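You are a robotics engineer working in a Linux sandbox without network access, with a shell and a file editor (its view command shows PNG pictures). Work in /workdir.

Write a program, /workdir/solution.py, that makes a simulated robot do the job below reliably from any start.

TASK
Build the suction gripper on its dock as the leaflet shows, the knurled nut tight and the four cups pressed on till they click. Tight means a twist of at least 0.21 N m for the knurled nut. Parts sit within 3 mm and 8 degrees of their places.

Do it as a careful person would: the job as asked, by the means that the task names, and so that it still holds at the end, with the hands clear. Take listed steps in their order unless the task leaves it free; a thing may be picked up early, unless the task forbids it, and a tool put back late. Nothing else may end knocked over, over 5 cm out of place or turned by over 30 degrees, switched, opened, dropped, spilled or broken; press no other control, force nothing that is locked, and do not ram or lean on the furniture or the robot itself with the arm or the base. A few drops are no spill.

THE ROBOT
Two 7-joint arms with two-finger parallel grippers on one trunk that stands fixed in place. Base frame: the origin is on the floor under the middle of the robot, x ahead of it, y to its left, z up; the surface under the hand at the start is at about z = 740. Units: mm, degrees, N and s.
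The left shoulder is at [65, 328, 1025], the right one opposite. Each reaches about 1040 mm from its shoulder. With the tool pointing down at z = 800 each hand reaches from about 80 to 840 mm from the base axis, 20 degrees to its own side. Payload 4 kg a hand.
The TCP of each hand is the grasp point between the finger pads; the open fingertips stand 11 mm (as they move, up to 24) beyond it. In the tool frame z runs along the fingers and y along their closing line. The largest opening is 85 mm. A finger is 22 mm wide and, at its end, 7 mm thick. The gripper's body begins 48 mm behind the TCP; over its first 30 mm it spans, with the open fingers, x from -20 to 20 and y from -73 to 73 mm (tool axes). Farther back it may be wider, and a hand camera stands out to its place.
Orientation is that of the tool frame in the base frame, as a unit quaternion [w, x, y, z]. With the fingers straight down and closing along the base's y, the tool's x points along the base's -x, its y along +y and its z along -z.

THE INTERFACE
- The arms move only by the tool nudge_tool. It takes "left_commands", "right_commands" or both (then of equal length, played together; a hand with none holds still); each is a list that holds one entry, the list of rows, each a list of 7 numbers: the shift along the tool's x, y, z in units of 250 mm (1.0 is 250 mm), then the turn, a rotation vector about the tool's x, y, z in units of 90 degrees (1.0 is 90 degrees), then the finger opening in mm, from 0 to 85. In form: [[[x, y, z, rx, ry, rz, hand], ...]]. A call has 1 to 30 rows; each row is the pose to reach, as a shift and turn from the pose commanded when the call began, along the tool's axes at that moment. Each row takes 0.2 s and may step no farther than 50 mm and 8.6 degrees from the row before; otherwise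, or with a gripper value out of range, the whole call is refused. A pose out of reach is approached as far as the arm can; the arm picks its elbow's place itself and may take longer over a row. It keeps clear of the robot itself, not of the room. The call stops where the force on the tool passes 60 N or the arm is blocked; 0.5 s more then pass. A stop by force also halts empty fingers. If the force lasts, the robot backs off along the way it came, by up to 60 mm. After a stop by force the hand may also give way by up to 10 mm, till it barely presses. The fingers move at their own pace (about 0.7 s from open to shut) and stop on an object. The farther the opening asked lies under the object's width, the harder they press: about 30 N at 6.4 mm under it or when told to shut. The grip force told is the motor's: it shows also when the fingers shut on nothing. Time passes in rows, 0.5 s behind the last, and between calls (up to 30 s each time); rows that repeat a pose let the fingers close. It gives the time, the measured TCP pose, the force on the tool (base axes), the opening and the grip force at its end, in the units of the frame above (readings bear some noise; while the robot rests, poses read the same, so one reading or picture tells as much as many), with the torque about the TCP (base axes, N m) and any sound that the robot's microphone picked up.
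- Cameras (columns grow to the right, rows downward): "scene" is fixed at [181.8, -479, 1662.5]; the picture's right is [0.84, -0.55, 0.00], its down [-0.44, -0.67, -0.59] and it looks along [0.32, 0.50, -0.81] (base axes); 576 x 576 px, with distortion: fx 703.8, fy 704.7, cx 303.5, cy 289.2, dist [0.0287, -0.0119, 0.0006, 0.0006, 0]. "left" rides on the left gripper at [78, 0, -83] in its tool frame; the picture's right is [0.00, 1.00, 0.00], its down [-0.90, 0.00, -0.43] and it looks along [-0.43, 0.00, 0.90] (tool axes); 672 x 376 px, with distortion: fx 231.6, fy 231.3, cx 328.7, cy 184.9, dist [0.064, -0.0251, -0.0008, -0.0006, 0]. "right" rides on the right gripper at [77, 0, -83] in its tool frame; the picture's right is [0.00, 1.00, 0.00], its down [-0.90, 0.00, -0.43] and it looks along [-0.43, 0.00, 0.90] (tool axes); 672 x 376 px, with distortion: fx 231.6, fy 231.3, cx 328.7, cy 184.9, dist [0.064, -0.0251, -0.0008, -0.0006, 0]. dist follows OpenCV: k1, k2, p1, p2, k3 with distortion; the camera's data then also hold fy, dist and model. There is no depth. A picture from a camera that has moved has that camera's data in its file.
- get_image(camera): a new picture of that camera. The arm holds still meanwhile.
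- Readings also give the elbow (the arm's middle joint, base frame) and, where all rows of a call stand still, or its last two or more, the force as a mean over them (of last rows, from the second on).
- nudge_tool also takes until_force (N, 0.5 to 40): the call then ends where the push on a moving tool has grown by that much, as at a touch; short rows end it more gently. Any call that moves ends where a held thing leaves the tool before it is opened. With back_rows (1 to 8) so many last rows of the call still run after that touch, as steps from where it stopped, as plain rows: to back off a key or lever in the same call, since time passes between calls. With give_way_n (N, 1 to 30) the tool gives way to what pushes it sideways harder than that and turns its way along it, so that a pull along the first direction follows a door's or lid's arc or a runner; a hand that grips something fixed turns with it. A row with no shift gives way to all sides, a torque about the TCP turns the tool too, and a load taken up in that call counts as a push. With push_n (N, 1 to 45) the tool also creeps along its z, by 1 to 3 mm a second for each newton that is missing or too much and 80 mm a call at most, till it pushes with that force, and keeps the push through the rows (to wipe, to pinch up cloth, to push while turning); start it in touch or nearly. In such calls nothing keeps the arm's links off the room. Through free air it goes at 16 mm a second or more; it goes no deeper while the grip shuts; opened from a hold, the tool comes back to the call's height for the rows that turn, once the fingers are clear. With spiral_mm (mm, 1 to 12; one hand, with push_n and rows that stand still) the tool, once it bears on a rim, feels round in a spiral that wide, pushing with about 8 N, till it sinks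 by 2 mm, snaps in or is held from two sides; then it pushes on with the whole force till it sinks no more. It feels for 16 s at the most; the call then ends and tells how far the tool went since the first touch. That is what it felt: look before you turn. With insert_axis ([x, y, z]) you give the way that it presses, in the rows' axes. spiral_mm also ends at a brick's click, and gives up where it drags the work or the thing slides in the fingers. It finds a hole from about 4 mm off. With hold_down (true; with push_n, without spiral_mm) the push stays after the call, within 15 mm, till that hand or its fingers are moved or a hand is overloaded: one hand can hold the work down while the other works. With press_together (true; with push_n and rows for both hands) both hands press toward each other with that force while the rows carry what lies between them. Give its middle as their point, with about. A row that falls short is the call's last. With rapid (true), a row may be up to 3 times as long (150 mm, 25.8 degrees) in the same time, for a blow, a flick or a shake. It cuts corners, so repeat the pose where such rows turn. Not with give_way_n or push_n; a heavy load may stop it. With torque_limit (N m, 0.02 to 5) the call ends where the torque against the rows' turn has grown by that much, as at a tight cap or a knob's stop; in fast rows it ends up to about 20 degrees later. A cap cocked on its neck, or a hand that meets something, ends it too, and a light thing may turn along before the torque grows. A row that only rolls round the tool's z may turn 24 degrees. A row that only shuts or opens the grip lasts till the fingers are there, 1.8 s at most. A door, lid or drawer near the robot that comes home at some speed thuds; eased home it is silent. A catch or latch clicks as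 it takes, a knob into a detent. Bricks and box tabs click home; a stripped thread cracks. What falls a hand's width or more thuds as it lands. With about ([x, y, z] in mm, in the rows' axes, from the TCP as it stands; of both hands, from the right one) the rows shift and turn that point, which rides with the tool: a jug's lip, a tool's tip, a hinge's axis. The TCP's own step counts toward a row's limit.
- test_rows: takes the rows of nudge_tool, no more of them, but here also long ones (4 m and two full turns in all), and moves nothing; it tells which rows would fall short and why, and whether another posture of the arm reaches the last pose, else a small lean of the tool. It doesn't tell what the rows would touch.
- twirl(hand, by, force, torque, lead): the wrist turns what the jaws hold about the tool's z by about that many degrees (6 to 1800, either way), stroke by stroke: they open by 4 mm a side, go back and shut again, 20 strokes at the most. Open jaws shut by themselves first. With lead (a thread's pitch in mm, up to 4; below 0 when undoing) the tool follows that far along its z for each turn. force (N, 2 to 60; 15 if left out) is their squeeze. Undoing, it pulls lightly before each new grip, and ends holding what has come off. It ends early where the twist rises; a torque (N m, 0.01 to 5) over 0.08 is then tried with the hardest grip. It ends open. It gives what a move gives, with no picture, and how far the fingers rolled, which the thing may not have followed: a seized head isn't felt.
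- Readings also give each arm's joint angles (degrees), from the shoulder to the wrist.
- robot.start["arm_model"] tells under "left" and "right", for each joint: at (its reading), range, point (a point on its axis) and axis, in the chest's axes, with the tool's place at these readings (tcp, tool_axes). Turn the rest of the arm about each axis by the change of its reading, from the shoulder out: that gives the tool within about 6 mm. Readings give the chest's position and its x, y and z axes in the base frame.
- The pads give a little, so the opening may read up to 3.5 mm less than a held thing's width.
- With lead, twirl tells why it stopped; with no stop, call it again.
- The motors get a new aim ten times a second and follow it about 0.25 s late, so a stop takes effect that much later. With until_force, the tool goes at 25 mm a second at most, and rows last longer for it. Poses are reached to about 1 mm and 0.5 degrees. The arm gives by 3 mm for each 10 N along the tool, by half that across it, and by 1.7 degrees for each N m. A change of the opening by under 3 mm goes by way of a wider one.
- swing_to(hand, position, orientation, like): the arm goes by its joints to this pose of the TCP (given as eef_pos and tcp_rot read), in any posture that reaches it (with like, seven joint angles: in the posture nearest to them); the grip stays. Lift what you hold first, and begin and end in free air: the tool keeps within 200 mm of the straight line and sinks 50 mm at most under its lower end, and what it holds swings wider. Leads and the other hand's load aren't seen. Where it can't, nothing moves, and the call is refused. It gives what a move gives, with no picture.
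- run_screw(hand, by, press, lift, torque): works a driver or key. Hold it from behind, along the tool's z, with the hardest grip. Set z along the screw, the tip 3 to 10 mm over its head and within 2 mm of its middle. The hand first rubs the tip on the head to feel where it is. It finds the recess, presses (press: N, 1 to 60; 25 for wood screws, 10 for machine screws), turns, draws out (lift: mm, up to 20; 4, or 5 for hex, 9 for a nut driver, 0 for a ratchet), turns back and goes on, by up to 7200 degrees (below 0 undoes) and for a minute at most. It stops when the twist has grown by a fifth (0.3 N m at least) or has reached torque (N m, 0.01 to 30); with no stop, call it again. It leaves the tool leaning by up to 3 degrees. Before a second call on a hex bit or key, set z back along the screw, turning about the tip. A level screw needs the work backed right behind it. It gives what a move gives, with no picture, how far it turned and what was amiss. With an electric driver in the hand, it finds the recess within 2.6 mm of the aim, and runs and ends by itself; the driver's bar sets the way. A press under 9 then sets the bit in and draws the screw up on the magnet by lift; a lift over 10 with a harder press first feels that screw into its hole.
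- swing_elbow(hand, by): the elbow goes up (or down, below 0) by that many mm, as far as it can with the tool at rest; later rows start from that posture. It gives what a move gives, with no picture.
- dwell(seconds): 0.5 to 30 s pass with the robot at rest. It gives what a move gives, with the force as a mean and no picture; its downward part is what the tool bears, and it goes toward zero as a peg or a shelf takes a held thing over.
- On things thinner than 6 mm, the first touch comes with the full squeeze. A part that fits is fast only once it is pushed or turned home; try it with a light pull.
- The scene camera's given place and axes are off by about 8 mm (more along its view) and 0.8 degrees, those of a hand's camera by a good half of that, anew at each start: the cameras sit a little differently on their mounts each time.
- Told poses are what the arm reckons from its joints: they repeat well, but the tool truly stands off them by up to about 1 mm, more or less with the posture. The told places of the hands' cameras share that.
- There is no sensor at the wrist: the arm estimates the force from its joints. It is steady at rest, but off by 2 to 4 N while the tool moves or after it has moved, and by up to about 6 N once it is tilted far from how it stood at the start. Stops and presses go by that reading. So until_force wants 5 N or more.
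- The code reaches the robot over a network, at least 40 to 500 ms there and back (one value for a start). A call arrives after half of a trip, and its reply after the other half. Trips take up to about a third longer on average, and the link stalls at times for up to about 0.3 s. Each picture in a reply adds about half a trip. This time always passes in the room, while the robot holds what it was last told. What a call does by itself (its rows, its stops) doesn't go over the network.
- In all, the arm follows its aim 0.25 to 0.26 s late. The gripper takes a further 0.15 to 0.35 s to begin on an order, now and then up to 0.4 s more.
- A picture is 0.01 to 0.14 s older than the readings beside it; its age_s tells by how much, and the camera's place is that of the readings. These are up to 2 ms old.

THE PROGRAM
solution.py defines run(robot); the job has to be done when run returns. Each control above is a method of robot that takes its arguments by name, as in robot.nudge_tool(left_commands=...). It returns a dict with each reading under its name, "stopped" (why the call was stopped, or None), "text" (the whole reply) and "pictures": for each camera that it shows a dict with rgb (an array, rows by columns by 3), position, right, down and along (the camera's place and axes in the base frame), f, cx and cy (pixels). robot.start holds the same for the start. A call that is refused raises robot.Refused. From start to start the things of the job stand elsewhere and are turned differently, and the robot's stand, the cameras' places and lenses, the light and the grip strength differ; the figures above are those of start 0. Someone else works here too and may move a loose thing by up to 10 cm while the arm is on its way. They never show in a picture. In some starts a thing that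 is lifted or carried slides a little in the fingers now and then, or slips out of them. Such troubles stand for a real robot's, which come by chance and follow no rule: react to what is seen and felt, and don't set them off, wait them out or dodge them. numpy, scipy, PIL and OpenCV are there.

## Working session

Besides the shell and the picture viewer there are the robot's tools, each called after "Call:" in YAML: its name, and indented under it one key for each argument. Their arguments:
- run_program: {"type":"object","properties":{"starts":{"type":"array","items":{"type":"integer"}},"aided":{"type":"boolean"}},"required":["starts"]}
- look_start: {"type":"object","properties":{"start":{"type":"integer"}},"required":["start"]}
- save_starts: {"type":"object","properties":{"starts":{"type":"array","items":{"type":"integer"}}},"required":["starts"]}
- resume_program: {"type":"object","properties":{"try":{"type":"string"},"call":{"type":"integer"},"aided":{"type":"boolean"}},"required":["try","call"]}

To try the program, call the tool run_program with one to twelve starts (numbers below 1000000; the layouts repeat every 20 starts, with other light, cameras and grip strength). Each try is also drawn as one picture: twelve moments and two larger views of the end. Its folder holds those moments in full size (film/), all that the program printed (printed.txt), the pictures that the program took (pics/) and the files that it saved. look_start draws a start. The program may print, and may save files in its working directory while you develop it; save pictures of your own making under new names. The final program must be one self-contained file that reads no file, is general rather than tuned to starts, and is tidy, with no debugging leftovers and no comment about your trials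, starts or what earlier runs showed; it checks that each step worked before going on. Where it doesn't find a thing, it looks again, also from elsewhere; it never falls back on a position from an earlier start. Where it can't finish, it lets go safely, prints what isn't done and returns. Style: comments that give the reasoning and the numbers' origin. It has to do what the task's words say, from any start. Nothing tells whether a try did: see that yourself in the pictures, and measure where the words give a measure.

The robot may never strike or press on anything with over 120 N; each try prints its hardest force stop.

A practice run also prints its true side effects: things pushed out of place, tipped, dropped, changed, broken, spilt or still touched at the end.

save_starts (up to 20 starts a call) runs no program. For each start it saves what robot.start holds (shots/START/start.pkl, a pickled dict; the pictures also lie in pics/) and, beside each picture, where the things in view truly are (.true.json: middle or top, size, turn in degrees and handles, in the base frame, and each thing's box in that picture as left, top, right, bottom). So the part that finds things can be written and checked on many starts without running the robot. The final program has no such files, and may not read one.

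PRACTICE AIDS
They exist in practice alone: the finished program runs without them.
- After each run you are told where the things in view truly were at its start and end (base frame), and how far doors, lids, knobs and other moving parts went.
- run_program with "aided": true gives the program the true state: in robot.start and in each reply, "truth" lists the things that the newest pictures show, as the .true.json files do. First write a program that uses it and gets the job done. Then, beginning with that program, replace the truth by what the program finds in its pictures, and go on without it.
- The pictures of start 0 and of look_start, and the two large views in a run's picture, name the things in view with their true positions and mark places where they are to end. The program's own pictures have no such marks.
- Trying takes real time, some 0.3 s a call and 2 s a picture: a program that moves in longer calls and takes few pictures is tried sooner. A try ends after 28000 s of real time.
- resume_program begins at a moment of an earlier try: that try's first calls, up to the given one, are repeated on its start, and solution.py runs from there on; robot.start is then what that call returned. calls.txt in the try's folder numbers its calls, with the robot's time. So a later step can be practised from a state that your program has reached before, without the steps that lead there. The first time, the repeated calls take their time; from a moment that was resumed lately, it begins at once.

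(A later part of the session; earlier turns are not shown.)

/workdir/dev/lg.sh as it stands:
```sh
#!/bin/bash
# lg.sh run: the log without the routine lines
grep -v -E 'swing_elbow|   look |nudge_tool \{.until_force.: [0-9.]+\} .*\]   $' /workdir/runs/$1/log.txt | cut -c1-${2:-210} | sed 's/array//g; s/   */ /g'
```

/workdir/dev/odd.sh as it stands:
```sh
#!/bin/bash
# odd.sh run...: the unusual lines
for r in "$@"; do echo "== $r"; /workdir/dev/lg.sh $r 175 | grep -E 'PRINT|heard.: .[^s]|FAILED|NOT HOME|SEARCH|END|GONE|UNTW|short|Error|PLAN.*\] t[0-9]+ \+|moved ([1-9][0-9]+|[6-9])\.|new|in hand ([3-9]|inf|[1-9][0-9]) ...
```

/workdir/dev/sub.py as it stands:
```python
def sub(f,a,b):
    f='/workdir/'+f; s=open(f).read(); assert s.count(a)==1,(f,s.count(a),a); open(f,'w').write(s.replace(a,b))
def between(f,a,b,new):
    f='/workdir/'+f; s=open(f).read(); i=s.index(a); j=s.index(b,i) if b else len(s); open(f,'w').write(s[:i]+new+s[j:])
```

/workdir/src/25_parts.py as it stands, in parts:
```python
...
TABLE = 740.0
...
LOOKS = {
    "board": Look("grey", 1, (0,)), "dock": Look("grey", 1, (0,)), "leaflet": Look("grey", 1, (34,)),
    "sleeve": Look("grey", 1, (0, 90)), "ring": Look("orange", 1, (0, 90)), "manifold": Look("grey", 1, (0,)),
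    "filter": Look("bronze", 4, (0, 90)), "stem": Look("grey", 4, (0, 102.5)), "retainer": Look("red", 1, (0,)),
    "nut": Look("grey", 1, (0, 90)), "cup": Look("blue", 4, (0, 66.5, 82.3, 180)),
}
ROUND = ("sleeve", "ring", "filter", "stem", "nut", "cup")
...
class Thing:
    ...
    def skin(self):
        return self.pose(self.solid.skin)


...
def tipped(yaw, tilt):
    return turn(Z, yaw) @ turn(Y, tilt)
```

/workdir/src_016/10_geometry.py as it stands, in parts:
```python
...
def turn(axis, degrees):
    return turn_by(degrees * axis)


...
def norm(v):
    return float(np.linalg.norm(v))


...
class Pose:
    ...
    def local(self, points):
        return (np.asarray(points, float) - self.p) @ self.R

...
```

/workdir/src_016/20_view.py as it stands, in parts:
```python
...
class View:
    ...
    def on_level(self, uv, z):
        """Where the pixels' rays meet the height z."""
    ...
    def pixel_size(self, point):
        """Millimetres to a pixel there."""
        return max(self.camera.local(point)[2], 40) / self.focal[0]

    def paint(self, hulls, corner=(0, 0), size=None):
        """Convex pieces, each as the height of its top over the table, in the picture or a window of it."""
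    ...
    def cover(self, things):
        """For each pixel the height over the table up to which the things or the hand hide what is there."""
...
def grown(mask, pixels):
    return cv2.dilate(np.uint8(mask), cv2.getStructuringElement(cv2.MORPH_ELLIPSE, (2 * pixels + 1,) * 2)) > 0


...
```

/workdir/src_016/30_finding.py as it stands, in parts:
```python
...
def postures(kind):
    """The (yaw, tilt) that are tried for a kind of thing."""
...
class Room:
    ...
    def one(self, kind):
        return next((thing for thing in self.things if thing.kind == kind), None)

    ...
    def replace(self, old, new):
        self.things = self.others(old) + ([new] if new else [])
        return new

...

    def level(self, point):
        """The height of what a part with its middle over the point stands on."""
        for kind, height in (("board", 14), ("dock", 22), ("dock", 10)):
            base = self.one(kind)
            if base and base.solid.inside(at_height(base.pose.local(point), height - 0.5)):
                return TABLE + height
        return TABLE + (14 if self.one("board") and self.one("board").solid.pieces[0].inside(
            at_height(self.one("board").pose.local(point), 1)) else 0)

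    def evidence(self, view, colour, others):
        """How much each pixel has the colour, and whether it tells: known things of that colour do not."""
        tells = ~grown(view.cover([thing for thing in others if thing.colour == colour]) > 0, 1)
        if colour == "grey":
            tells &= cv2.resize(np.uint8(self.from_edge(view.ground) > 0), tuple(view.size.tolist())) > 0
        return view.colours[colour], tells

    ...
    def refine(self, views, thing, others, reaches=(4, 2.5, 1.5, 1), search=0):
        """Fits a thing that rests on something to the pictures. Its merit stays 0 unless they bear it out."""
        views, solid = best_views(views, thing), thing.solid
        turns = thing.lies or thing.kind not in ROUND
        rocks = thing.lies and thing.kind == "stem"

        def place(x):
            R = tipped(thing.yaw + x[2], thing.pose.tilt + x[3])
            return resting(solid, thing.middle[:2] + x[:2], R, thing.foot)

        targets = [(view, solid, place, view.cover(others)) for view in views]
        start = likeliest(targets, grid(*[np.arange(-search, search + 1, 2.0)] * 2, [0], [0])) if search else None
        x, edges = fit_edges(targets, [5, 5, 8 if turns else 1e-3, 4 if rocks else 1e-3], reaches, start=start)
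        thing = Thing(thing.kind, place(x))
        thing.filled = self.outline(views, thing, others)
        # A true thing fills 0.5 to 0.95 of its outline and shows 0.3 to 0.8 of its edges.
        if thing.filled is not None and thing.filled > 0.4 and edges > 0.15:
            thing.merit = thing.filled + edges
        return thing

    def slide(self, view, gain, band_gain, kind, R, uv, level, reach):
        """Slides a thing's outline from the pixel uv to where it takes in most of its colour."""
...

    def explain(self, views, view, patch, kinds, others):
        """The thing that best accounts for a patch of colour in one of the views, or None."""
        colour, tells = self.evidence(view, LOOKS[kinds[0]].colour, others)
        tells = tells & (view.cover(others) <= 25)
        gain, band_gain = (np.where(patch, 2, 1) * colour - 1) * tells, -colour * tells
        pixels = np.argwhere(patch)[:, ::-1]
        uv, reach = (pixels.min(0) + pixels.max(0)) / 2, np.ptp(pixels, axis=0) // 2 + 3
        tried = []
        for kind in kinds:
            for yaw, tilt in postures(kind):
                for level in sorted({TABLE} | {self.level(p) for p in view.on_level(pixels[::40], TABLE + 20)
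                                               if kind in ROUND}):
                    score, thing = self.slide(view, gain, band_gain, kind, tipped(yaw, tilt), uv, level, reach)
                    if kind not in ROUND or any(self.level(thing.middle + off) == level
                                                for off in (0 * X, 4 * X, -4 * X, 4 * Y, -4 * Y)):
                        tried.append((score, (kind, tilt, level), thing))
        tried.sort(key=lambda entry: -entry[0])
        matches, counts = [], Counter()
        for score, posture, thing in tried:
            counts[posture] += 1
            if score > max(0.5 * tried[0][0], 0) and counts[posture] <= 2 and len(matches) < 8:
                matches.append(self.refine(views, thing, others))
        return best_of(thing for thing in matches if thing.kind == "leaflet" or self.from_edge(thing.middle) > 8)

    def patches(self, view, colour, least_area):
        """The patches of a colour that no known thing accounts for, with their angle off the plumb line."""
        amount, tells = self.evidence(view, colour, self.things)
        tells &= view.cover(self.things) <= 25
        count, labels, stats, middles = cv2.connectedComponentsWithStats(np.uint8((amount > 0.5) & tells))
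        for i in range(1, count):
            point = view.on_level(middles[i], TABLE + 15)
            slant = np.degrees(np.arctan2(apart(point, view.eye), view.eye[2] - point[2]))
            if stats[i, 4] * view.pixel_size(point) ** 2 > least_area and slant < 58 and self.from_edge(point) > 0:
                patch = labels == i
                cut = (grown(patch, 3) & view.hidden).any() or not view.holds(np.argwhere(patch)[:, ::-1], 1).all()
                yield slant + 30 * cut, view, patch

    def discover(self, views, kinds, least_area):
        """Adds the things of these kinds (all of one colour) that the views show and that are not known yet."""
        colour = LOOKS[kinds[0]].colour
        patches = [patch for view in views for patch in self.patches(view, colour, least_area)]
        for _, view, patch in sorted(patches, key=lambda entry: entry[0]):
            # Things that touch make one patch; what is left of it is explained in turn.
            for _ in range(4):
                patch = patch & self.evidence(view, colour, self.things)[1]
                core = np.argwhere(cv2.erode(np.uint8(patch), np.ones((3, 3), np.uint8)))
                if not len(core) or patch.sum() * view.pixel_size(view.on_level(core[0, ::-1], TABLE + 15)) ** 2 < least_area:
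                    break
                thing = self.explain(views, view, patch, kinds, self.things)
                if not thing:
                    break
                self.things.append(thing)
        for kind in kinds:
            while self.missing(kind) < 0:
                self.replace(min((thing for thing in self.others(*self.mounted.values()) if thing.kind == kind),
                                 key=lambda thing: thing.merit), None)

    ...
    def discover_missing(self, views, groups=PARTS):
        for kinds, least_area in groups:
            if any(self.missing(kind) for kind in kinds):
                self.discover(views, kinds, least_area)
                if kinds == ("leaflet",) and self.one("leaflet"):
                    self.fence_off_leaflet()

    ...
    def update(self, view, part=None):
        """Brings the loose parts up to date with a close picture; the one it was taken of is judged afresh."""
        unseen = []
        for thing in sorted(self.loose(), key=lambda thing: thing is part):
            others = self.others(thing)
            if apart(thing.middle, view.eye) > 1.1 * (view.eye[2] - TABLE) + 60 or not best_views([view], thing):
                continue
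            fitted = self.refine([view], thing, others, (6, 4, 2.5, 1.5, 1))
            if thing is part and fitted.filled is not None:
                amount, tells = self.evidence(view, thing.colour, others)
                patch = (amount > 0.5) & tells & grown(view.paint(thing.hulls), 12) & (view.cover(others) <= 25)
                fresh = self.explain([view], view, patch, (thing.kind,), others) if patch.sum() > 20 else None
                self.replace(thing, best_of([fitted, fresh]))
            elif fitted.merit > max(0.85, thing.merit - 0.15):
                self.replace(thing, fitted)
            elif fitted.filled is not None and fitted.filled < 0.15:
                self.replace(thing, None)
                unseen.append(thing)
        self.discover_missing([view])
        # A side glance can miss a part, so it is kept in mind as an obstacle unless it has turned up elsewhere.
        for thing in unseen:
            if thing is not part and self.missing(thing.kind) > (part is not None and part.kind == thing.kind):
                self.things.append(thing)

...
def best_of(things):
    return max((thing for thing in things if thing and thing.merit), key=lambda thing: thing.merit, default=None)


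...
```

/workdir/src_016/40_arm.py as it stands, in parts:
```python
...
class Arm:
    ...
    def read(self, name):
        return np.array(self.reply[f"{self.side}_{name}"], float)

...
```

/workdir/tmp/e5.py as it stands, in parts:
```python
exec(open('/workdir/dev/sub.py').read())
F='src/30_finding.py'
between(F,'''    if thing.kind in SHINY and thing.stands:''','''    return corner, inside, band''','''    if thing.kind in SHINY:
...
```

```bash
cd /workdir && dev/odd.sh 017_start{11,12,13,14,15,16,18,19} | grep -v -E ' now | GONE |PLAN' | cut -c1-170
```

```text
== 017_start11
 462.6 c179 in hand 5.3 [ 0.4 0.1 0.4 -0.5 -0. ] 0.21 [ 0.1 0.1 4.9 0.2 -0. ] 0.43 TRUE [487.0, -103.0, 892.0] tilt 1 err [ 1.1 0.1 -0.7]
 957.5 c312 PRINT The gripper is built.
 957.5 c312 END real 1568 cpu 161
== 017_start12
 457.9 c162 PRINT Trying again: the filter is not in the fingers as planned.
 939.5 c302 nudge_tool {} [635.6 152.2 960.3] F [ 0.2 0.3 -0.2] gap 0.0 j [15 35 -3 74 2 58 2] stopped in row 14 (left hand): the held thing left the tool 
 942.0 c305 NOT HOME cup [-1.73 -1.68 4.42 0.22] 
 942.0 c305 SEARCH ['cup']
 965.1 c318 PRINT Trying again: the cup slipped out of the fingers.
1209.8 c426 PRINT The gripper is built.
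1209.8 c426 END real 1950 cpu 237
== 017_start13
1054.5 c376 PRINT The gripper is built.
1054.5 c376 END real 1613 cpu 162
== 017_start14
 428.8 c142 PRINT Trying again: no filter is to be seen where a hand can get at it.
 447.2 c145 PRINT Trying again: no filter is to be seen where a hand can get at it.
 465.3 c147 PRINT Trying again: no filter is to be seen where a hand can get at it.
 483.4 c149 PRINT Trying again: no filter is to be seen where a hand can get at it.
 501.0 c151 PRINT Trying again: no filter is to be seen where a hand can get at it.
 518.8 c153 PRINT Trying again: no filter is to be seen where a hand can get at it.
 536.4 c155 PRINT Trying again: no filter is to be seen where a hand can get at it.
 555.0 c157 PRINT Trying again: no filter is to be seen where a hand can get at it.
 569.0 c159 PRINT Stopped: no filter is to be seen where a hand can get at it.
 589.2 c161 PRINT Not done: 1 x filter, 4 x stem, 1 x retainer, 1 x nut, 4 x cup
 589.2 c161 END real 1108 cpu 271
== 017_start15
 147.4 c33 in hand 4.2 [-0.2 -0. 1.2 -0.3 -0. ] 0.70 [-0.2 -0. 1.6 -0.3 0. ] 0.69 TRUE [449.0, -74.0, 797.0] tilt 0 err [-0.6 0.7 -2.6]
 179.2 c48 in hand 3.0 [ 0.5 0.1 0. -0.9 0. ] 0.66 [ 0.2 0.1 0.2 -0.4 0. ] 0.64 TRUE [637.0, 149.0, 939.0] tilt 0 err [ 0.5 0.2 -2. ]
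 336.2 c101 PRINT Trying again: the cup is not in the fingers as planned.
 if D.t>2400: raise SystemError('too long')
SystemError: too long
 if D.t>2400: raise SystemError('too long')
SystemError: too long
2410.0 c923 PRINT SystemError: too long
2410.0 c923 END real 3432 cpu 771
== 017_start16
 145.6 c33 in hand 3.3 [-0.7 0.1 0.7 -0. -0. ] 0.55 [-0.3 0. 0.5 -0.4 -0. ] 0.57 TRUE [486.0, 102.0, 939.0] tilt 0 err [ 0.1 -0.7 -2.5]
 257.0 c74 nudge_tool {} [466.3 503.4 804.6] F [-0.9 1.4 0.4] gap 0.0 j [-18 35 9 109 -12 34 36] stopped in row 13 (left hand): the held thing left the tool 
 258.1 c75 SEARCH ['filter']
 263.4 c78 PRINT Trying again: the filter slipped out of the fingers.
 632.5 c225 nudge_tool {} [ 374.5 -106.4 822. ] F [-0.8 1. 0.6] gap 0.0 j [ 27 35 -5 106 -5 50 -27] stopped in row 8 (right hand): the held thing left the tool 
 633.6 c226 SEARCH ['stem']
 641.2 c229 PRINT Trying again: the stem slipped out of the fingers.
1352.3 c427 PRINT The gripper is built.
1352.3 c427 END real 2012 cpu 199
== 017_start18
 278.3 c86 nudge_tool {} [466.5 335.2 829.7] F [0.3 2.4 0.7] gap 0.0 j [ -7 31 -9 112 8 38 16] stopped in row 8 (left hand): the held thing left the tool 
 279.3 c87 SEARCH ['manifold']
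 285.1 c90 PRINT Trying again: the manifold slipped out of the fingers.
1123.8 c342 PRINT The gripper is built.
1123.8 c342 END real 1829 cpu 181
== 017_start19
 969.2 c331 PRINT The gripper is built.
 969.2 c331 END real 1607 cpu 180
```

```bash
cd /workdir && dev/lg.sh 017_start14 170 | grep -v -E 'seat|HOME|lower|in hand' | head -75
```

```text
 70.5 c23 confirm board [ 520.8 -203.1 751. ] tilt 0.0 yaw -89.6 m1.38 -> board [ 520.7 -202.6 751. ] tilt 0.0 yaw -89.8 m1.43 8s
 93.8 c25 confirm dock [485.3 53. 821. ] tilt 0.0 yaw 0.2 m1.34 -> dock [485.6 53.1 821. ] tilt 0.0 yaw 0.1 m1.38 14s
 93.8 c25 left [ 5.94 3.46 -2.53] [ 0.17 0.52 -0.02] [-0.02 0.13]
 93.8 c25 right [ 1.39 1.44 -0.12] [-0.02 0.17 0.47] [-0.06 0.12]
 93.8 c25 board [ 522.4 -204.4 751. ] tilt 0.0 yaw -90.0 m1.58
 93.8 c25 leaflet [824.6 -81.5 867. ] tilt 34.0 yaw -3.6 m1.41
 93.8 c25 manifold [542.5 430.1 756. ] tilt 0.0 yaw 76.4 m1.29
 93.8 c25 dock [486.8 51.8 821. ] tilt 0.0 yaw -0.1 m1.43
 93.8 c25 retainer [654.8 252.8 748.8] tilt 0.0 yaw 27.6 m1.60
 93.8 c25 ring [265.8 181. 749.4] tilt 0.0 yaw -0.0 m1.42
 93.8 c25 cup [ 679.6 -142.4 757.8] tilt 0.0 yaw -0.0 m1.43
 93.8 c25 cup [611. 111.7 757.8] tilt 0.0 yaw 0.0 m1.42
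 93.8 c25 cup [603.5 172.8 757.9] tilt 82.3 yaw 88.4 m1.20
 93.8 c25 cup [ 670.9 -267.7 757.8] tilt 180.0 yaw 0.0 m1.38
 93.8 c25 filter [ 501.9 -299.1 763. ] tilt 0.0 yaw 0.0 m1.38
 93.8 c25 filter [ 452. -389.9 749. ] tilt 0.0 yaw 0.0 m1.38
 93.8 c25 filter [541. -2.3 759. ] tilt 0.0 yaw 0.0 m1.27
 93.8 c25 filter [ 520.8 -331.7 763. ] tilt 0.0 yaw -0.0 m1.32
 93.8 c25 stem [ 364.2 -183.3 765. ] tilt 0.0 yaw -0.0 m1.44
 93.8 c25 sleeve [415.3 162. 763. ] tilt 0.0 yaw 0.0 m1.50
 93.8 c25 nut [400.3 -55.9 747.3] tilt 0.0 yaw 0.0 m1.77
 93.8 c25 stem [ 666.2 -326.7 765. ] tilt 0.0 yaw -0.0 m1.48
 93.8 c25 stem [ 385.6 -336.2 765. ] tilt 0.0 yaw 0.0 m1.46
 93.8 c25 stem [619.4 22.1 765. ] tilt 0.0 yaw -0.0 m1.43
 93.8 c25 survey real 239 s
 93.8 c25 ==== STEP 0 ('sleeve', None, 22, 162) real 240
 93.8 c25 PLAN r filter [541. -2.3 759. ] t0 c1.5/1.5 y0 l0 w16 tip7.0 -> [300. 0.] t0 +0.0 y0 l0 (4.9s)
 125.6 c28 now filter [536.5 -3. 749. ] tilt 0.0 yaw 0.0 m1.46 moved 4.5 TRUE [540.0, -3.0, 759.0] tilt 0 err [ -3.5 0. -10. ]
 125.6 c28 PLAN none None
 125.6 c28 PLAN r stem [619.3 20.6 765. ] t0 c1.0/1.0 y0 l0 w14 tip17.0 -> [300. 0.] t0 +0.0 y0 l0 (16.9s)
 151.2 c30 now filter [531.6 -4.1 749. ] tilt 0.0 yaw 0.0 m1.53 moved 5.1 TRUE [540.0, -3.0, 759.0] tilt 0 err [ -8.4 -1.1 -10. ]
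 151.2 c30 now stem [619. 20.7 765. ] tilt 0.0 yaw -0.0 m1.50 moved 0.3 TRUE [619.0, 21.0, 765.0] tilt 0 err [-0. -0.3 0. ]
 151.2 c30 PLAN r stem [619. 20.7 765. ] t0 c0.7/0.8 y0 l0 w14 tip17.0 -> [300. 0.] t0 +0.0 y0 l0 (2.0s)
 174.4 c40 now stem [299.9 -0.2 765. ] tilt 0.0 yaw -0.0 m1.40 moved 0.5 TRUE [300.0, 0.0, 765.0] tilt 0 err [-0.1 -0.2 0. ]
 174.4 c40 ==== STEP 0 ('sleeve', None, 22, 162) real 368
 174.4 c40 PLAN l sleeve [415.3 162. 763. ] t0 c1.4/4.6 y0 l0 w50 tip37.0 -> port None +39.9 y0 l0 (18.2s)
 194.4 c43 now sleeve [415.9 162. 763. ] tilt 0.0 yaw 0.0 m1.47 moved 0.6 TRUE [415.0, 162.0, 763.0] tilt 0 err [0.9 0. 0. ]
 194.4 c43 PLAN l sleeve [415.9 162. 763. ] t0 c0.9/4.1 y0 l0 w50 tip37.0 -> port None +39.9 y0 l0 (0.7s)
 223.0 c55 ==== STEP 1 ('ring', None, 68, 162) real 471
 223.0 c55 PLAN r ring [266.2 180.6 749.4] t0 c1.6/3.6 y0 l0 w54 tip9.4 -> port None +22.3 y0 l0 (1.9s)
 234.1 c58 now ring [266. 180.5 749.4] tilt 0.0 yaw 0.0 m1.24 moved 0.2 TRUE [265.0, 180.0, 749.0] tilt 0 err [1. 0.5 0.4]
 234.1 c58 PLAN r ring [266. 180.5 749.4] t0 c1.1/3.1 y0 l0 w54 tip9.4 -> port None +22.3 y0 l0 (0.8s)
 262.7 c71 ==== STEP 2 ('manifold', None, 88, 162) real 546
 262.7 c71 PLAN l cup [603.6 172.8 757.9] t82 c4.5/5.1 y90 l-45 w41 tip24.0 -> [475. 250.] t0 +0.0 y80 l37 (6.9s)
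 279.3 c74 now cup [604.4 176. 757.9] tilt 82.3 yaw 91.7 m1.20 moved 3.3 TRUE [603.0, 172.0, 758.0] tilt 83 err [ 1.4 4. -0.1]
 279.3 c74 PLAN l cup [604.4 176. 757.9] t82 c3.7/4.4 y92 l-45 w41 tip24.0 -> [475. 250.] t0 +0.0 y80 l37 (0.1s)
 301.0 c84 ==== STEP 2 ('manifold', None, 88, 162) real 643
 301.0 c84 PLAN l manifold [542.5 430.1 756. ] t0 c1.2/1.3 y31 l0 w53 tip13.5 -> port None +0.0 y45 l0 (0.6s)
 305.7 c86 now manifold [543.6 430.6 756. ] tilt 0.0 yaw 76.5 m1.15 moved 1.3 TRUE [543.0, 430.0, 756.0] tilt 0 err [0.6 0.6 0. ]
 305.7 c86 PLAN l manifold [543.6 430.6 756. ] t0 c0.4/0.5 y31 l0 w53 tip13.5 -> port None +0.0 y45 l0 (0.1s)
 337.3 c99 ==== STEP 3 ('filter', 0, 92, 120) real 689
 337.3 c99 PLAN r filter [ 452. -389.9 749. ] t0 c1.4/3.5 y0 l0 w16 tip9.0 -> port 0 +22.0 y0 l0 (3.0s)
 347.9 c102 now filter [ 451.7 -391. 749. ] tilt 0.0 yaw -0.0 m1.37 moved 1.1 TRUE [451.0, -391.0, 749.0] tilt 0 err [0.7 0. 0. ]
 347.9 c102 PLAN r filter [ 451.7 -391. 749. ] t0 c0.9/3.0 y0 l0 w16 tip9.0 -> port 0 +22.0 y0 l0 (0.8s)
 370.6 c114 ==== STEP 4 ('filter', 1, 92, 120) real 727
 370.6 c114 PLAN r filter [ 520.6 -333. 763. ] t0 c1.6/3.9 y-20 l0 w16 tip9.0 -> port 1 +22.0 y-40 l0 (1.9s)
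 377.2 c116 now filter [ 520.5 -332.8 763. ] tilt 0.0 yaw -0.0 m1.43 moved 0.3 TRUE [520.0, -333.0, 763.0] tilt 0 err [0.5 0.2 0. ]
 377.2 c116 PLAN r filter [ 520.5 -332.8 763. ] t0 c0.9/3.1 y-20 l0 w16 tip9.0 -> port 1 +22.0 y-40 l0 (0.8s)
 400.3 c128 ==== STEP 5 ('filter', 2, 92, 120) real 771
 400.3 c128 PLAN r filter [ 501.8 -300. 763. ] t0 c1.4/3.3 y-40 l0 w16 tip9.0 -> port 2 +22.0 y-30 l0 (1.1s)
 406.8 c130 now filter [ 501.4 -299.7 763. ] tilt 0.0 yaw -0.0 m1.45 moved 0.5 TRUE [501.0, -300.0, 763.0] tilt 0 err [0.4 0.3 0. ]
 406.8 c130 PLAN r filter [ 501.4 -299.7 763. ] t0 c0.9/2.9 y-40 l0 w16 tip9.0 -> port 2 +22.0 y-30 l0 (0.4s)
 428.8 c142 ==== STEP 6 ('filter', 3, 92, 120) real 811
 428.8 c142 PRINT Trying again: no filter is to be seen where a hand can get at it.
 428.8 c142 CHECK
 447.2 c145 ==== STEP 6 ('filter', 3, 92, 120) real 846
 447.2 c145 PRINT Trying again: no filter is to be seen where a hand can get at it.
 447.2 c145 CHECK
 465.3 c147 ==== STEP 6 ('filter', 3, 92, 120) real 879
 465.3 c147 PRINT Trying again: no filter is to be seen where a hand can get at it.
 465.3 c147 CHECK
 483.4 c149 ==== STEP 6 ('filter', 3, 92, 120) real 914
 483.4 c149 PRINT Trying again: no filter is to be seen where a hand can get at it.
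 483.4 c149 CHECK
 501.0 c151 ==== STEP 6 ('filter', 3, 92, 120) real 947
```

```bash
cd /workdir && dev/lg.sh 017_start15 170 | grep -v -E 'seat|HOME|lower|in hand|STEP' | awk '$1>85 && $1<800' | cut -c1-150 | head -80
```

```text
 90.9 c24 confirm dock [639.6 150.8 821. ] tilt 0.0 yaw 89.6 m1.39 -> dock [638.5 150.6 821. ] tilt 0.0 yaw 89.6 m1.48 12s
 90.9 c24 left [-2.82 0.16 0.93] [-0.41 0.19 -0.18] [0.08 0.1 ]
 90.9 c24 right [-2.54 0.18 -0.5 ] [-0.27 0.06 -0.45] [-0. 0.12]
 90.9 c24 board [ 673. -104.5 751. ] tilt 0.0 yaw -90.1 m1.72
 90.9 c24 leaflet [1008.3 90.8 867. ] tilt 34.0 yaw -6.6 m1.50
 90.9 c24 manifold [506.6 488.2 756. ] tilt 0.0 yaw 37.5 m1.32
 90.9 c24 dock [637.8 150. 821. ] tilt 0.0 yaw 90.1 m1.57
 90.9 c24 retainer [745.9 380.3 748.8] tilt 0.0 yaw 42.5 m1.56
 90.9 c24 ring [592.7 284.5 749.4] tilt 0.0 yaw 0.0 m1.40
 90.9 c24 cup [696.9 47.2 757.8] tilt 0.0 yaw 0.0 m1.59
 90.9 c24 cup [ 531.9 -197.8 757.8] tilt 0.0 yaw 0.0 m1.58
 90.9 c24 cup [512.4 28.1 757.8] tilt 180.0 yaw -0.0 m1.54
 90.9 c24 cup [779.7 196.6 757.8] tilt 0.0 yaw -0.0 m1.61
 90.9 c24 filter [572. -98.9 749. ] tilt 0.0 yaw 0.0 m1.40
 90.9 c24 filter [527. 197.1 749. ] tilt 0.0 yaw 0.0 m1.46
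 90.9 c24 filter [798.1 -41. 749. ] tilt 0.0 yaw 0.0 m1.47
 90.9 c24 filter [ 618.8 -252.6 749. ] tilt 0.0 yaw -0.0 m1.26
 90.9 c24 stem [721.3 125.3 765. ] tilt 0.0 yaw -0.0 m1.44
 90.9 c24 stem [483.5 88.2 765. ] tilt 0.0 yaw 0.0 m1.45
 90.9 c24 stem [ 699.5 -297.3 765. ] tilt 0.0 yaw -0.0 m1.36
 90.9 c24 nut [789. 152.7 747.3] tilt 0.0 yaw 0.0 m1.70
 90.9 c24 sleeve [804.3 52.9 763. ] tilt 0.0 yaw 0.0 m1.43
 90.9 c24 stem [ 572.1 -285.4 765. ] tilt 0.0 yaw 0.0 m1.31
 90.9 c24 survey real 217 s
 90.9 c24 PLAN l sleeve [804.3 52.9 763. ] t0 c3.3/3.6 y0 l21 w50 tip25.5 -> [450. -75.] t0 +0.0 y-20 l21 (26.9s)
 129.7 c27 now sleeve [804.1 53.7 763. ] tilt 0.0 yaw 0.0 m1.48 moved 0.9 TRUE [803.0, 53.0, 763.0] tilt 0 err [1.1 0.7 0. ]
 129.7 c27 PLAN l sleeve [804.1 53.7 763. ] t0 c2.6/2.9 y0 l21 w50 tip25.5 -> [450. -75.] t0 +0.0 y-20 l21 (4.2s)
 157.5 c39 now sleeve [453.4 -77.2 763. ] tilt 0.0 yaw 0.0 m1.68 moved 4.1 TRUE [453.0, -78.0, 763.0] tilt 0 err [0.4 0.8 0. ]
 157.5 c39 PLAN l sleeve [453.4 -77.2 763. ] t0 c1.4/4.9 y-20 l0 w50 tip37.0 -> port None +39.9 y-20 l0 (1.4s)
 162.1 c41 now sleeve [454. -77.6 763. ] tilt 0.0 yaw 0.0 m1.57 moved 0.8 TRUE [453.0, -78.0, 763.0] tilt 0 err [1. 0.4 0. ]
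 162.1 c41 PLAN l sleeve [454. -77.6 763. ] t0 c1.1/4.6 y-20 l0 w50 tip37.0 -> port None +39.9 y-20 l0 (0.7s)
 195.9 c54 PLAN l ring [592.7 284.5 749.4] t0 c1.5/3.6 y-20 l0 w54 tip9.4 -> port None +22.3 y-20 l0 (0.9s)
 201.2 c56 now filter [527.3 197.2 749. ] tilt 0.0 yaw 0.0 m1.51 moved 3.1 TRUE [526.0, 197.0, 749.0] tilt 0 err [1.3 0.2 0. ]
 201.2 c56 now ring [592.8 284.7 749.4] tilt 0.0 yaw 0.0 m1.20 moved 0.2 TRUE [592.0, 285.0, 749.0] tilt 0 err [ 0.8 -0.3 0.4]
 201.2 c56 PLAN l ring [592.8 284.7 749.4] t0 c1.0/3.1 y-20 l0 w54 tip9.4 -> port None +22.3 y-20 l0 (0.4s)
 229.4 c68 PLAN l stem [720.9 124.8 765. ] t0 c1.4/1.4 y-20 l3 w14 tip18.0 -> [525. 325.] t0 +0.0 y-20 l3 (7.0s)
 238.2 c70 now stem [720.2 125.2 765. ] tilt 0.0 yaw 0.0 m1.57 moved 0.9 TRUE [720.0, 125.0, 765.0] tilt 0 err [0.2 0.2 0. ]
 238.2 c70 PLAN l stem [720.2 125.2 765. ] t0 c1.1/1.1 y-20 l3 w14 tip18.0 -> [525. 325.] t0 +0.0 y-20 l3 (2.7s)
 260.8 c80 now stem [524.9 325.6 765. ] tilt 0.0 yaw -20.1 m1.48 moved 0.6 TRUE [525.0, 326.0, 765.0] tilt 0 err [-0.1 -0.4 0. ]
 260.8 c80 PLAN l cup [696.9 47.7 757.8] t0 c2.1/2.3 y-20 l3 w41 tip21.8 -> [450. -75.] t0 +0.0 y-20 l3 (9.3s)
 274.1 c82 now cup [696.8 47. 757.8] tilt 0.0 yaw 0.0 m1.50 moved 0.7 
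 274.1 c82 PLAN l cup [696.8 47. 757.8] t0 c1.6/1.8 y-20 l3 w41 tip21.8 -> [450. -75.] t0 +0.0 y-20 l3 (1.6s)
 297.6 c92 now cup [449.6 -75.3 757.8] tilt 0.0 yaw -19.8 m1.49 moved 0.2 
 297.6 c92 PLAN l cup [778.8 195.1 757.8] t0 c2.7/2.7 y-20 l9 w41 tip21.9 -> [450. 250.] t0 +0.0 y-40 l9 (10.3s)
 314.0 c94 now cup [779.8 196.7 757.8] tilt 0.0 yaw -0.0 m1.62 moved 1.9 TRUE [779.0, 197.0, 758.0] tilt 0 err [ 0.8 -0.3 -0.2]
 314.0 c94 PLAN l cup [779.8 196.7 757.8] t0 c2.1/2.2 y-20 l9 w41 tip21.9 -> [450. 250.] t0 +0.0 y-40 l9 (3.1s)
 336.2 c101 now cup [864.8 224.9 757.9] tilt 82.3 yaw -162.2 m1.64 moved 89.5 TRUE [865.0, 225.0, 758.0] tilt 83 err [-0.2 -0.1 -0.1]
 336.2 c101 GONE cup [779.8 196.7 757.8] tilt 0.0 yaw -0.0 m1.62 
 336.2 c101 PRINT Trying again: the cup is not in the fingers as planned.
 336.2 c101 CHECK
 340.4 c103 PLAN l nut [788.3 153.1 747.3] t0 c3.5/3.8 y0 l15 w31 tip6.7 -> [450. 250.] t0 +0.0 y40 l15 (4.2s)
 347.8 c105 now nut [789. 152.9 747.3] tilt 0.0 yaw 0.0 m1.49 moved 0.7 TRUE [788.0, 153.0, 747.0] tilt 0 err [ 1. -0.1 0.3]
 347.8 c105 PLAN l nut [789. 152.9 747.3] t0 c2.9/3.2 y0 l15 w31 tip6.7 -> [450. 250.] t0 +0.0 y40 l15 (2.1s)
 371.8 c115 now nut [450.1 249.7 747.3] tilt 0.0 yaw 40.1 m1.58 moved 0.6 TRUE [449.0, 249.0, 747.0] tilt 0 err [1.1 0.7 0.3]
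 371.8 c115 PLAN l cup [512. 29.9 757.8] t180 c5.1/6.4 y-150 l-45 w36 tip24.4 -> [425. 25.] t82 +1.0 y40 l53 (6.8s)
 388.3 c119 now cup [510.3 27.3 757.8] tilt 180.0 yaw 180.0 m1.61 moved 3.1 TRUE [511.0, 28.0, 758.0] tilt 180 err [-0.7 -0.7 -0.2]
 388.3 c119 PLAN l cup [510.3 27.3 757.8] t180 c4.3/5.6 y-150 l-45 w36 tip24.4 -> [425. 25.] t82 +1.0 y40 l53 (0.5s)
 419.8 c130 now cup [425.7 26.9 757.9] tilt 82.3 yaw 40.4 m1.53 moved 1.2 TRUE [425.0, 27.0, 758.0] tilt 83 err [ 0.7 -0.1 -0.1]
 419.8 c130 PLAN l manifold [506.1 486.3 756. ] t0 c1.2/1.6 y-7 l0 w53 tip13.5 -> port None +0.0 y-45 l0 (0.6s)
 428.2 c132 now manifold [505.8 488.8 756. ] tilt 0.0 yaw 37.6 m1.34 moved 2.5 TRUE [505.0, 489.0, 756.0] tilt 0 err [ 0.8 -0.2 0. ]
 428.2 c132 PLAN l manifold [505.8 488.8 756. ] t0 c0.4/0.8 y-7 l0 w53 tip13.5 -> port None +0.0 y-45 l0 (0.0s)
 461.6 c145 PLAN l filter [526.7 197. 749. ] t0 c1.9/4.0 y100 l0 w16 tip9.0 -> port 0 +22.0 y60 l0 (3.0s)
 472.9 c148 now filter [526.1 198.2 749. ] tilt 0.0 yaw -0.0 m1.37 moved 1.4 TRUE [526.0, 197.0, 749.0] tilt 0 err [0.1 1.2 0. ]
 472.9 c148 PLAN l filter [526.1 198.2 749. ] t0 c1.1/3.3 y100 l0 w16 tip9.0 -> port 0 +22.0 y60 l0 (0.7s)
 495.7 c160 PLAN l filter [571. -98.5 749. ] t0 c3.3/5.2 y0 l0 w16 tip9.0 -> port 1 +22.0 y0 l0 (3.0s)
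 503.2 c162 now filter [571.7 -98.9 749. ] tilt 0.0 yaw 0.0 m1.11 moved 0.8 TRUE [571.0, -99.0, 749.0] tilt 0 err [0.7 0.1 0. ]
 503.2 c162 PLAN l filter [571.7 -98.9 749. ] t0 c2.5/4.4 y0 l0 w16 tip9.0 -> port 1 +22.0 y0 l0 (1.3s)
 527.4 c174 PLAN r filter [ 618.9 -251.4 749. ] t0 c4.8/7.4 y-80 l12 w16 tip13.1 -> port 2 +20.1 y20 l12 (1.7s)
 538.6 c178 now filter [ 619.3 -253.9 749. ] tilt 0.0 yaw -0.0 m1.37 moved 2.5 TRUE [618.0, -253.0, 749.0] tilt 0 err [ 1.3 -0.9 0. ]
 538.6 c178 PLAN r filter [ 619.3 -253.9 749. ] t0 c2.1/2.2 y-90 l0 w16 tip3.0 -> [ 450. -300.] t0 +0.0 y-80 l0 (11.4s)
 551.9 c180 now filter [ 619.4 -254.1 749. ] tilt 0.0 yaw -0.0 m1.40 moved 0.3 TRUE [618.0, -253.0, 749.0] tilt 0 err [ 1.4 -1.1 0. ]
 551.9 c180 PLAN r filter [ 619.4 -254.1 749. ] t0 c1.9/1.9 y-90 l0 w16 tip3.0 -> [ 475. -325.] t0 +0.0 y-80 l0 (1.0s)
 573.0 c190 now filter [ 475.2 -325. 749. ] tilt 0.0 yaw 0.0 m1.39 moved 0.3 TRUE [474.0, -324.0, 749.0] tilt 0 err [ 1.2 -1. 0. ]
 573.0 c190 PLAN r filter [ 475.2 -325. 749. ] t0 c0.6/0.6 y-80 l0 w16 tip3.0 -> [ 450. -275.] t0 +0.0 y-60 l0 (19.3s)
 586.6 c192 now filter [ 475.2 -325.2 749. ] tilt 0.0 yaw -0.0 m1.36 moved 0.1 TRUE [474.0, -324.0, 749.0] tilt 0 err [ 1.2 -1.2 0. ]
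 586.6 c192 PLAN r filter [ 475.2 -325.2 749. ] t0 c0.5/0.6 y-80 l0 w16 tip3.0 -> [ 450. -275.] t0 +0.0 y-60 l0 (0.8s)
 606.4 c202 now filter [ 450.6 -275.2 749. ] tilt 0.0 yaw -60.0 m1.38 moved 0.6 TRUE [450.0, -275.0, 749.0] tilt 0 err [ 0.6 -0.2 0. ]
 606.4 c202 PLAN r filter [ 450.6 -275.2 749. ] t0 c0.5/0.5 y-60 l0 w16 tip3.0 -> [ 475. -325.] t0 +0.0 y-60 l0 (12.0s)
 616.7 c204 now filter [ 451. -275.2 749. ] tilt 0.0 yaw -60.0 m1.39 moved 0.3 TRUE [450.0, -275.0, 749.0] tilt 0 err [ 1. -0.2 0. ]
 616.7 c204 PLAN r filter [ 451. -275.2 749. ] t0 c0.5/0.5 y-60 l0 w16 tip3.0 -> [ 475. -325.] t0 +0.0 y-60 l0 (0.9s)
```

```bash
cd /workdir && awk '$1>=297 && $1<=337' runs/017_start15/log.txt | cut -c1-200; grep -n -E '^(9[3-9]|100)\b' runs/017_start15/calls.txt | cut -c1-200; dev/lg.sh 017_start12 170 | awk '$1>=440 && $1<=460 || $1>930 && $1<1010' | grep -v seat | cut -c1-170
```

```text
 297.6 c92    look v031 left [448.99 -74.88 854.56] gap 50.4
 297.6 c92     now cup [449.6 -75.3 757.8] tilt 0.0 yaw -19.8 m1.49 moved 0.2 
 297.6 c92 ==== STEP 2 ('manifold', None, 88, 162) real 648
 297.6 c92 PLAN l cup [778.8 195.1 757.8] t0 c2.7/2.7 y-20 l9 w41 tip21.9 -> [450. 250.] t0 +0.0 y-40 l9 (10.3s)
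 314.0 c94    look v032 left [778.72 194.59 853.27] gap 85.2
 314.0 c94     now cup [779.8 196.7 757.8] tilt 0.0 yaw -0.0 m1.62 moved 1.9 TRUE [779.0, 197.0, 758.0] tilt 0 err [ 0.8 -0.3 -0.2]
 314.0 c94 PLAN l cup [779.8 196.7 757.8] t0 c2.1/2.2 y-20 l9 w41 tip21.9 -> [450. 250.] t0 +0.0 y-40 l9 (3.1s)
 323.3 c96       nudge_tool {'until_force': 10.0} [777.4 196.7 784.2] F [0.2 0.8 1.7] gap 50.4 j [ 8 67 -4 42  2 62  9]   
 336.2 c101    look v033 left [670.01 196.08 933.26] gap 85.2
 336.2 c101     now cup [864.8 224.9 757.9] tilt 82.3 yaw -162.2 m1.64 moved 89.5 TRUE [865.0, 225.0, 758.0] tilt 83 err [-0.2 -0.1 -0.1]
 336.2 c101     GONE cup [779.8 196.7 757.8] tilt 0.0 yaw -0.0 m1.62 
 336.2 c101 PRINT Trying again: the cup is not in the fingers as planned.
 336.2 c101 CHECK
93:93 314.0 s nudge_tool
94:94 314.4 s get_image
95:95 319.1 s nudge_tool
96:96 323.3 s nudge_tool
97:97 325.3 s nudge_tool
98:98 327.5 s nudge_tool
99:99 329.7 s nudge_tool
100:100 336.2 s nudge_tool
 457.9 c162 now filter [421.7 31.4 749. ] tilt 0.0 yaw -0.0 m1.46 moved 81.0 TRUE [422.0, 31.0, 749.0] tilt 0 err [-0.3 0.4 0. ]
 457.9 c162 GONE filter [424. -49.5 749. ] tilt 0.0 yaw -0.0 m1.28 TRUE [422.0, 31.0, 749.0] tilt 0 err [ 2. -80.5 0. ]
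 457.9 c162 PRINT Trying again: the filter is not in the fingers as planned.
 457.9 c162 CHECK
 936.0 c301 in hand 0.7 [ 0.1 -0. -0.1 -0.3 0. ] 0.36 [ 0.2 -0. -0.1 -0.5 0. ] 0.36 TRUE [740.0, 185.0, 758.0] tilt 0 err [ 0.2 -0.5 -0.1]
 939.5 c302 nudge_tool {} [635.6 152.2 960.3] F [ 0.2 0.3 -0.2] gap 0.0 j [15 35 -3 74 2 58 2] stopped in row 14 (left hand): the held thing left the tool 
 942.0 c305 NOT HOME cup [-1.73 -1.68 4.42 0.22] 
 942.0 c305 SEARCH ['cup']
 965.1 c318 now cup [311.9 506.4 757.8] tilt 180.0 yaw 0.0 m1.59 moved 141.1 TRUE [313.0, 506.0, 758.0] tilt 180 err [-1.1 0.4 -0.2]
 965.1 c318 PRINT Trying again: the cup slipped out of the fingers.
 965.1 c318 CHECK
 968.5 c320 ==== STEP 13 ('cup', 0, 150, 162) real 1645
 968.5 c320 PLAN l cup [ 572.5 -208.8 771.8] t0 c3.1/3.5 y-50 l12 w41 tip22.0 -> port 0 +0.0 y-50 l12 (1.3s)
 979.6 c323 now cup [ 572.4 -210.7 771.8] tilt 0.0 yaw 0.0 m1.60 moved 1.9 TRUE [572.0, -210.0, 772.0] tilt 0 err [ 0.4 -0.7 -0.2]
 979.6 c323 PLAN l cup [ 572.4 -210.7 771.8] t0 c2.3/2.7 y-50 l12 w41 tip22.0 -> port 0 +0.0 y-50 l12 (0.5s)
 988.4 c327 in hand 0.5 [-0.1 -0. -0. -0.3 -0. ] 0.42 [-0.1 -0. -0. -0.5 -0. ] 0.41 TRUE [572.0, -210.0, 772.0] tilt 0 err [ 0.5 -0.5 -0.2]
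 994.6 c330 in hand 0.9 [ 0. 0.1 0. -0.8 0. ] 0.41 [-0.1 0.1 -0. -0.1 0. ] 0.40 TRUE [639.0, 153.0, 931.0] tilt 1 err [ 0.6 -0.7 -0.1]
 998.9 c332 nudge_tool {'until_force': 8.0} [637.6 153.4 934.3] F [-0.3 0.8 4.3] gap 39.9 j [ 9 39 -8 74 -2 58 36] {'heard': 'snap'} 
 998.9 c332 lower cup off [-0.43 0.47 0.3 ]
1002.5 c335 HOME cup [ 1.03 -0.74 3.7 0.62] TRUE [639.0, 152.0, 908.0] tilt 0 err [ 0.3 -1.2 -0.2]
1002.5 c335 ==== STEP 14 ('cup', 1, 150, 162) real 1692
1002.5 c335 PLAN r cup [ 727.1 -289.2 757.8] t0 c2.7/3.7 y0 l12 w41 tip22.0 -> port 1 +0.0 y40 l12 (0.6s)
```

```bash
cd /workdir && python3 - <<'P'
exec(open('dev/sub.py').read())
f='src/30_finding.py'
between(f,'    def level(self, point):','    def evidence(self','''    def platforms(self, points):
        """The heights over the table that a part can rest at, each with how far the points lie outside its edge."""
        board, dock, found = self.one("board"), self.one("dock"), {}
        if board:
            found[14] = (np.abs(board.pose.local(points)[:, :2]) - (135.5, 88)).max(1)
        if dock:
            xy = dock.pose.local(points)[:, :2]
            found[10], found[22] = np.abs(xy).max(1) - 55, np.linalg.norm(xy, axis=1) - 38
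            if self.deck():
                found[self.deck()] = np.linalg.norm(xy, axis=1) - 67
        return found

    def deck(self):
        """The height of the gripper's top face, on which a part that slips may lodge; 0 before the manifold is on."""
        return max([0] + [top for kind, top in (("manifold", 120), ("retainer", 133))
                          if any(step.kind == kind for step in self.mounted)])

    def misfit(self, part):
        """By how many mm a part would stick in a platform, or have its middle beside the one that it rests on."""
        level, heights = round(part.foot - TABLE), part.skin[:, 2] - TABLE
        sunk = [-outside[heights < top].min() for top, outside in self.platforms(part.skin).items() if level < top < 30]
        return max([0, *self.platforms(part.middle[None]).get(level, ()), *sunk])

''')
sub(f,'''            thing.merit = thing.filled + edges
''','''            # One picture tells near and low from far and high but poorly; where a part can rest decides that.
            thing.merit = max(thing.filled + edges - (thing.kind in ROUND) * max(self.misfit(thing) - 2, 0) / 10, 0.1)
''')
between(f,'    def explain(self','        tried.sort(','''    def explain(self, views, view, patch, kinds, others, floor=0):
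        """The thing that best accounts for a patch of colour in one of the views, or None.

        floor is the height over the table, or a platform's less, at which it rests.
        """
        colour, tells = self.evidence(view, LOOKS[kinds[0]].colour, others)
        tells = tells & (view.cover(others) <= floor + 25)
        gain, band_gain = (np.where(patch, 2, 1) * colour - 1) * tells, -colour * tells
        pixels = np.argwhere(patch)[:, ::-1]
        uv, reach = (pixels.min(0) + pixels.max(0)) / 2, np.ptp(pixels, axis=0) // 2 + 3
        levels = [top for top, outside in self.platforms(view.on_level(pixels, TABLE + 20)).items()
                  if floor < top < 30 and outside.min() < 5]
        tried = []
        for kind in kinds:
            for (yaw, tilt), level in itertools.product(postures(kind), [floor] + levels * (kind in ROUND)):
                score, thing = self.slide(view, gain, band_gain, kind, tipped(yaw, tilt), uv, TABLE + level, reach)
                if level == 0 or self.platforms(thing.middle[None])[level][0] < 7:
                    tried.append((score, (kind, tilt, level), thing))
        if not tried:
            return None
''')
sub(f,'''    def patches(self, view, colour, least_area):''','''    def patches(self, view, colour, least_area, floor):''')
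sub(f,'''        tells &= view.cover(self.things) <= 25
''','''        tells &= view.cover(self.things) <= floor + 25
''')
sub(f,'''            point = view.on_level(middles[i], TABLE + 15)
''','''            point = view.on_level(middles[i], TABLE + floor + 15)
''')
sub(f,'''                yield slant + 30 * cut, view, patch
''','''                yield slant + 30 * cut, view, patch, least_area / view.pixel_size(point) ** 2
''')
between(f,'    def discover(self, views','                if not thing:','''    def discover(self, views, kinds, least_area, floor=0):
        """Adds the things of these kinds (all of one colour) that the views show and that are not known yet."""
        colour = LOOKS[kinds[0]].colour
        patches = [patch for view in views for patch in self.patches(view, colour, least_area, floor)]
        for _, view, patch, least_pixels in sorted(patches, key=lambda entry: entry[0]):
            # Things that touch make one patch; what is left of it is explained in turn.
            for _ in range(4):
                patch = patch & self.evidence(view, colour, self.things)[1]
                if patch.sum() < least_pixels or not cv2.erode(np.uint8(patch), np.ones((3, 3), np.uint8)).any():
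                    break
                thing = self.explain(views, view, patch, kinds, self.things, floor)
''')
sub(f,'''                self.discover(views, kinds, least_area)
                if kinds == ("leaflet",)''','''                self.discover(views, kinds, least_area)
                if kinds == ("leaflet",)''')
between(f,'''            if thing is part and fitted.filled is not None:''','''                self.replace(thing, best_of([fitted, fresh]))''','''            if thing is part and fitted.filled is not None:
                floor = self.deck() if thing.foot > TABLE + 30 else 0
                amount, tells = self.evidence(view, thing.colour, others)
                patch = (amount > 0.5) & tells & grown(view.paint(thing.hulls), 12) & (view.cover(others) <= floor + 25)
                fresh = self.explain([view], view, patch, (thing.kind,), others, floor) if patch.sum() > 20 else None
''')
P
grep -n "deck\|platforms" src/*.py | head -30
```

```text
src/30_finding.py:109:    def platforms(self, points):
src/30_finding.py:117:            if self.deck():
src/30_finding.py:118:                found[self.deck()] = np.linalg.norm(xy, axis=1) - 67
src/30_finding.py:121:    def deck(self):
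src/30_finding.py:129:        sunk = [-outside[heights < top].min() for top, outside in self.platforms(part.skin).items() if level < top < 30]
src/30_finding.py:130:        return max([0, *self.platforms(part.middle[None]).get(level, ()), *sunk])
src/30_finding.py:199:        levels = [top for top, outside in self.platforms(view.on_level(pixels, TABLE + 20)).items()
src/30_finding.py:205:                if level == 0 or self.platforms(thing.middle[None])[level][0] < 7:
src/30_finding.py:278:                floor = self.deck() if thing.foot > TABLE + 30 else 0
```

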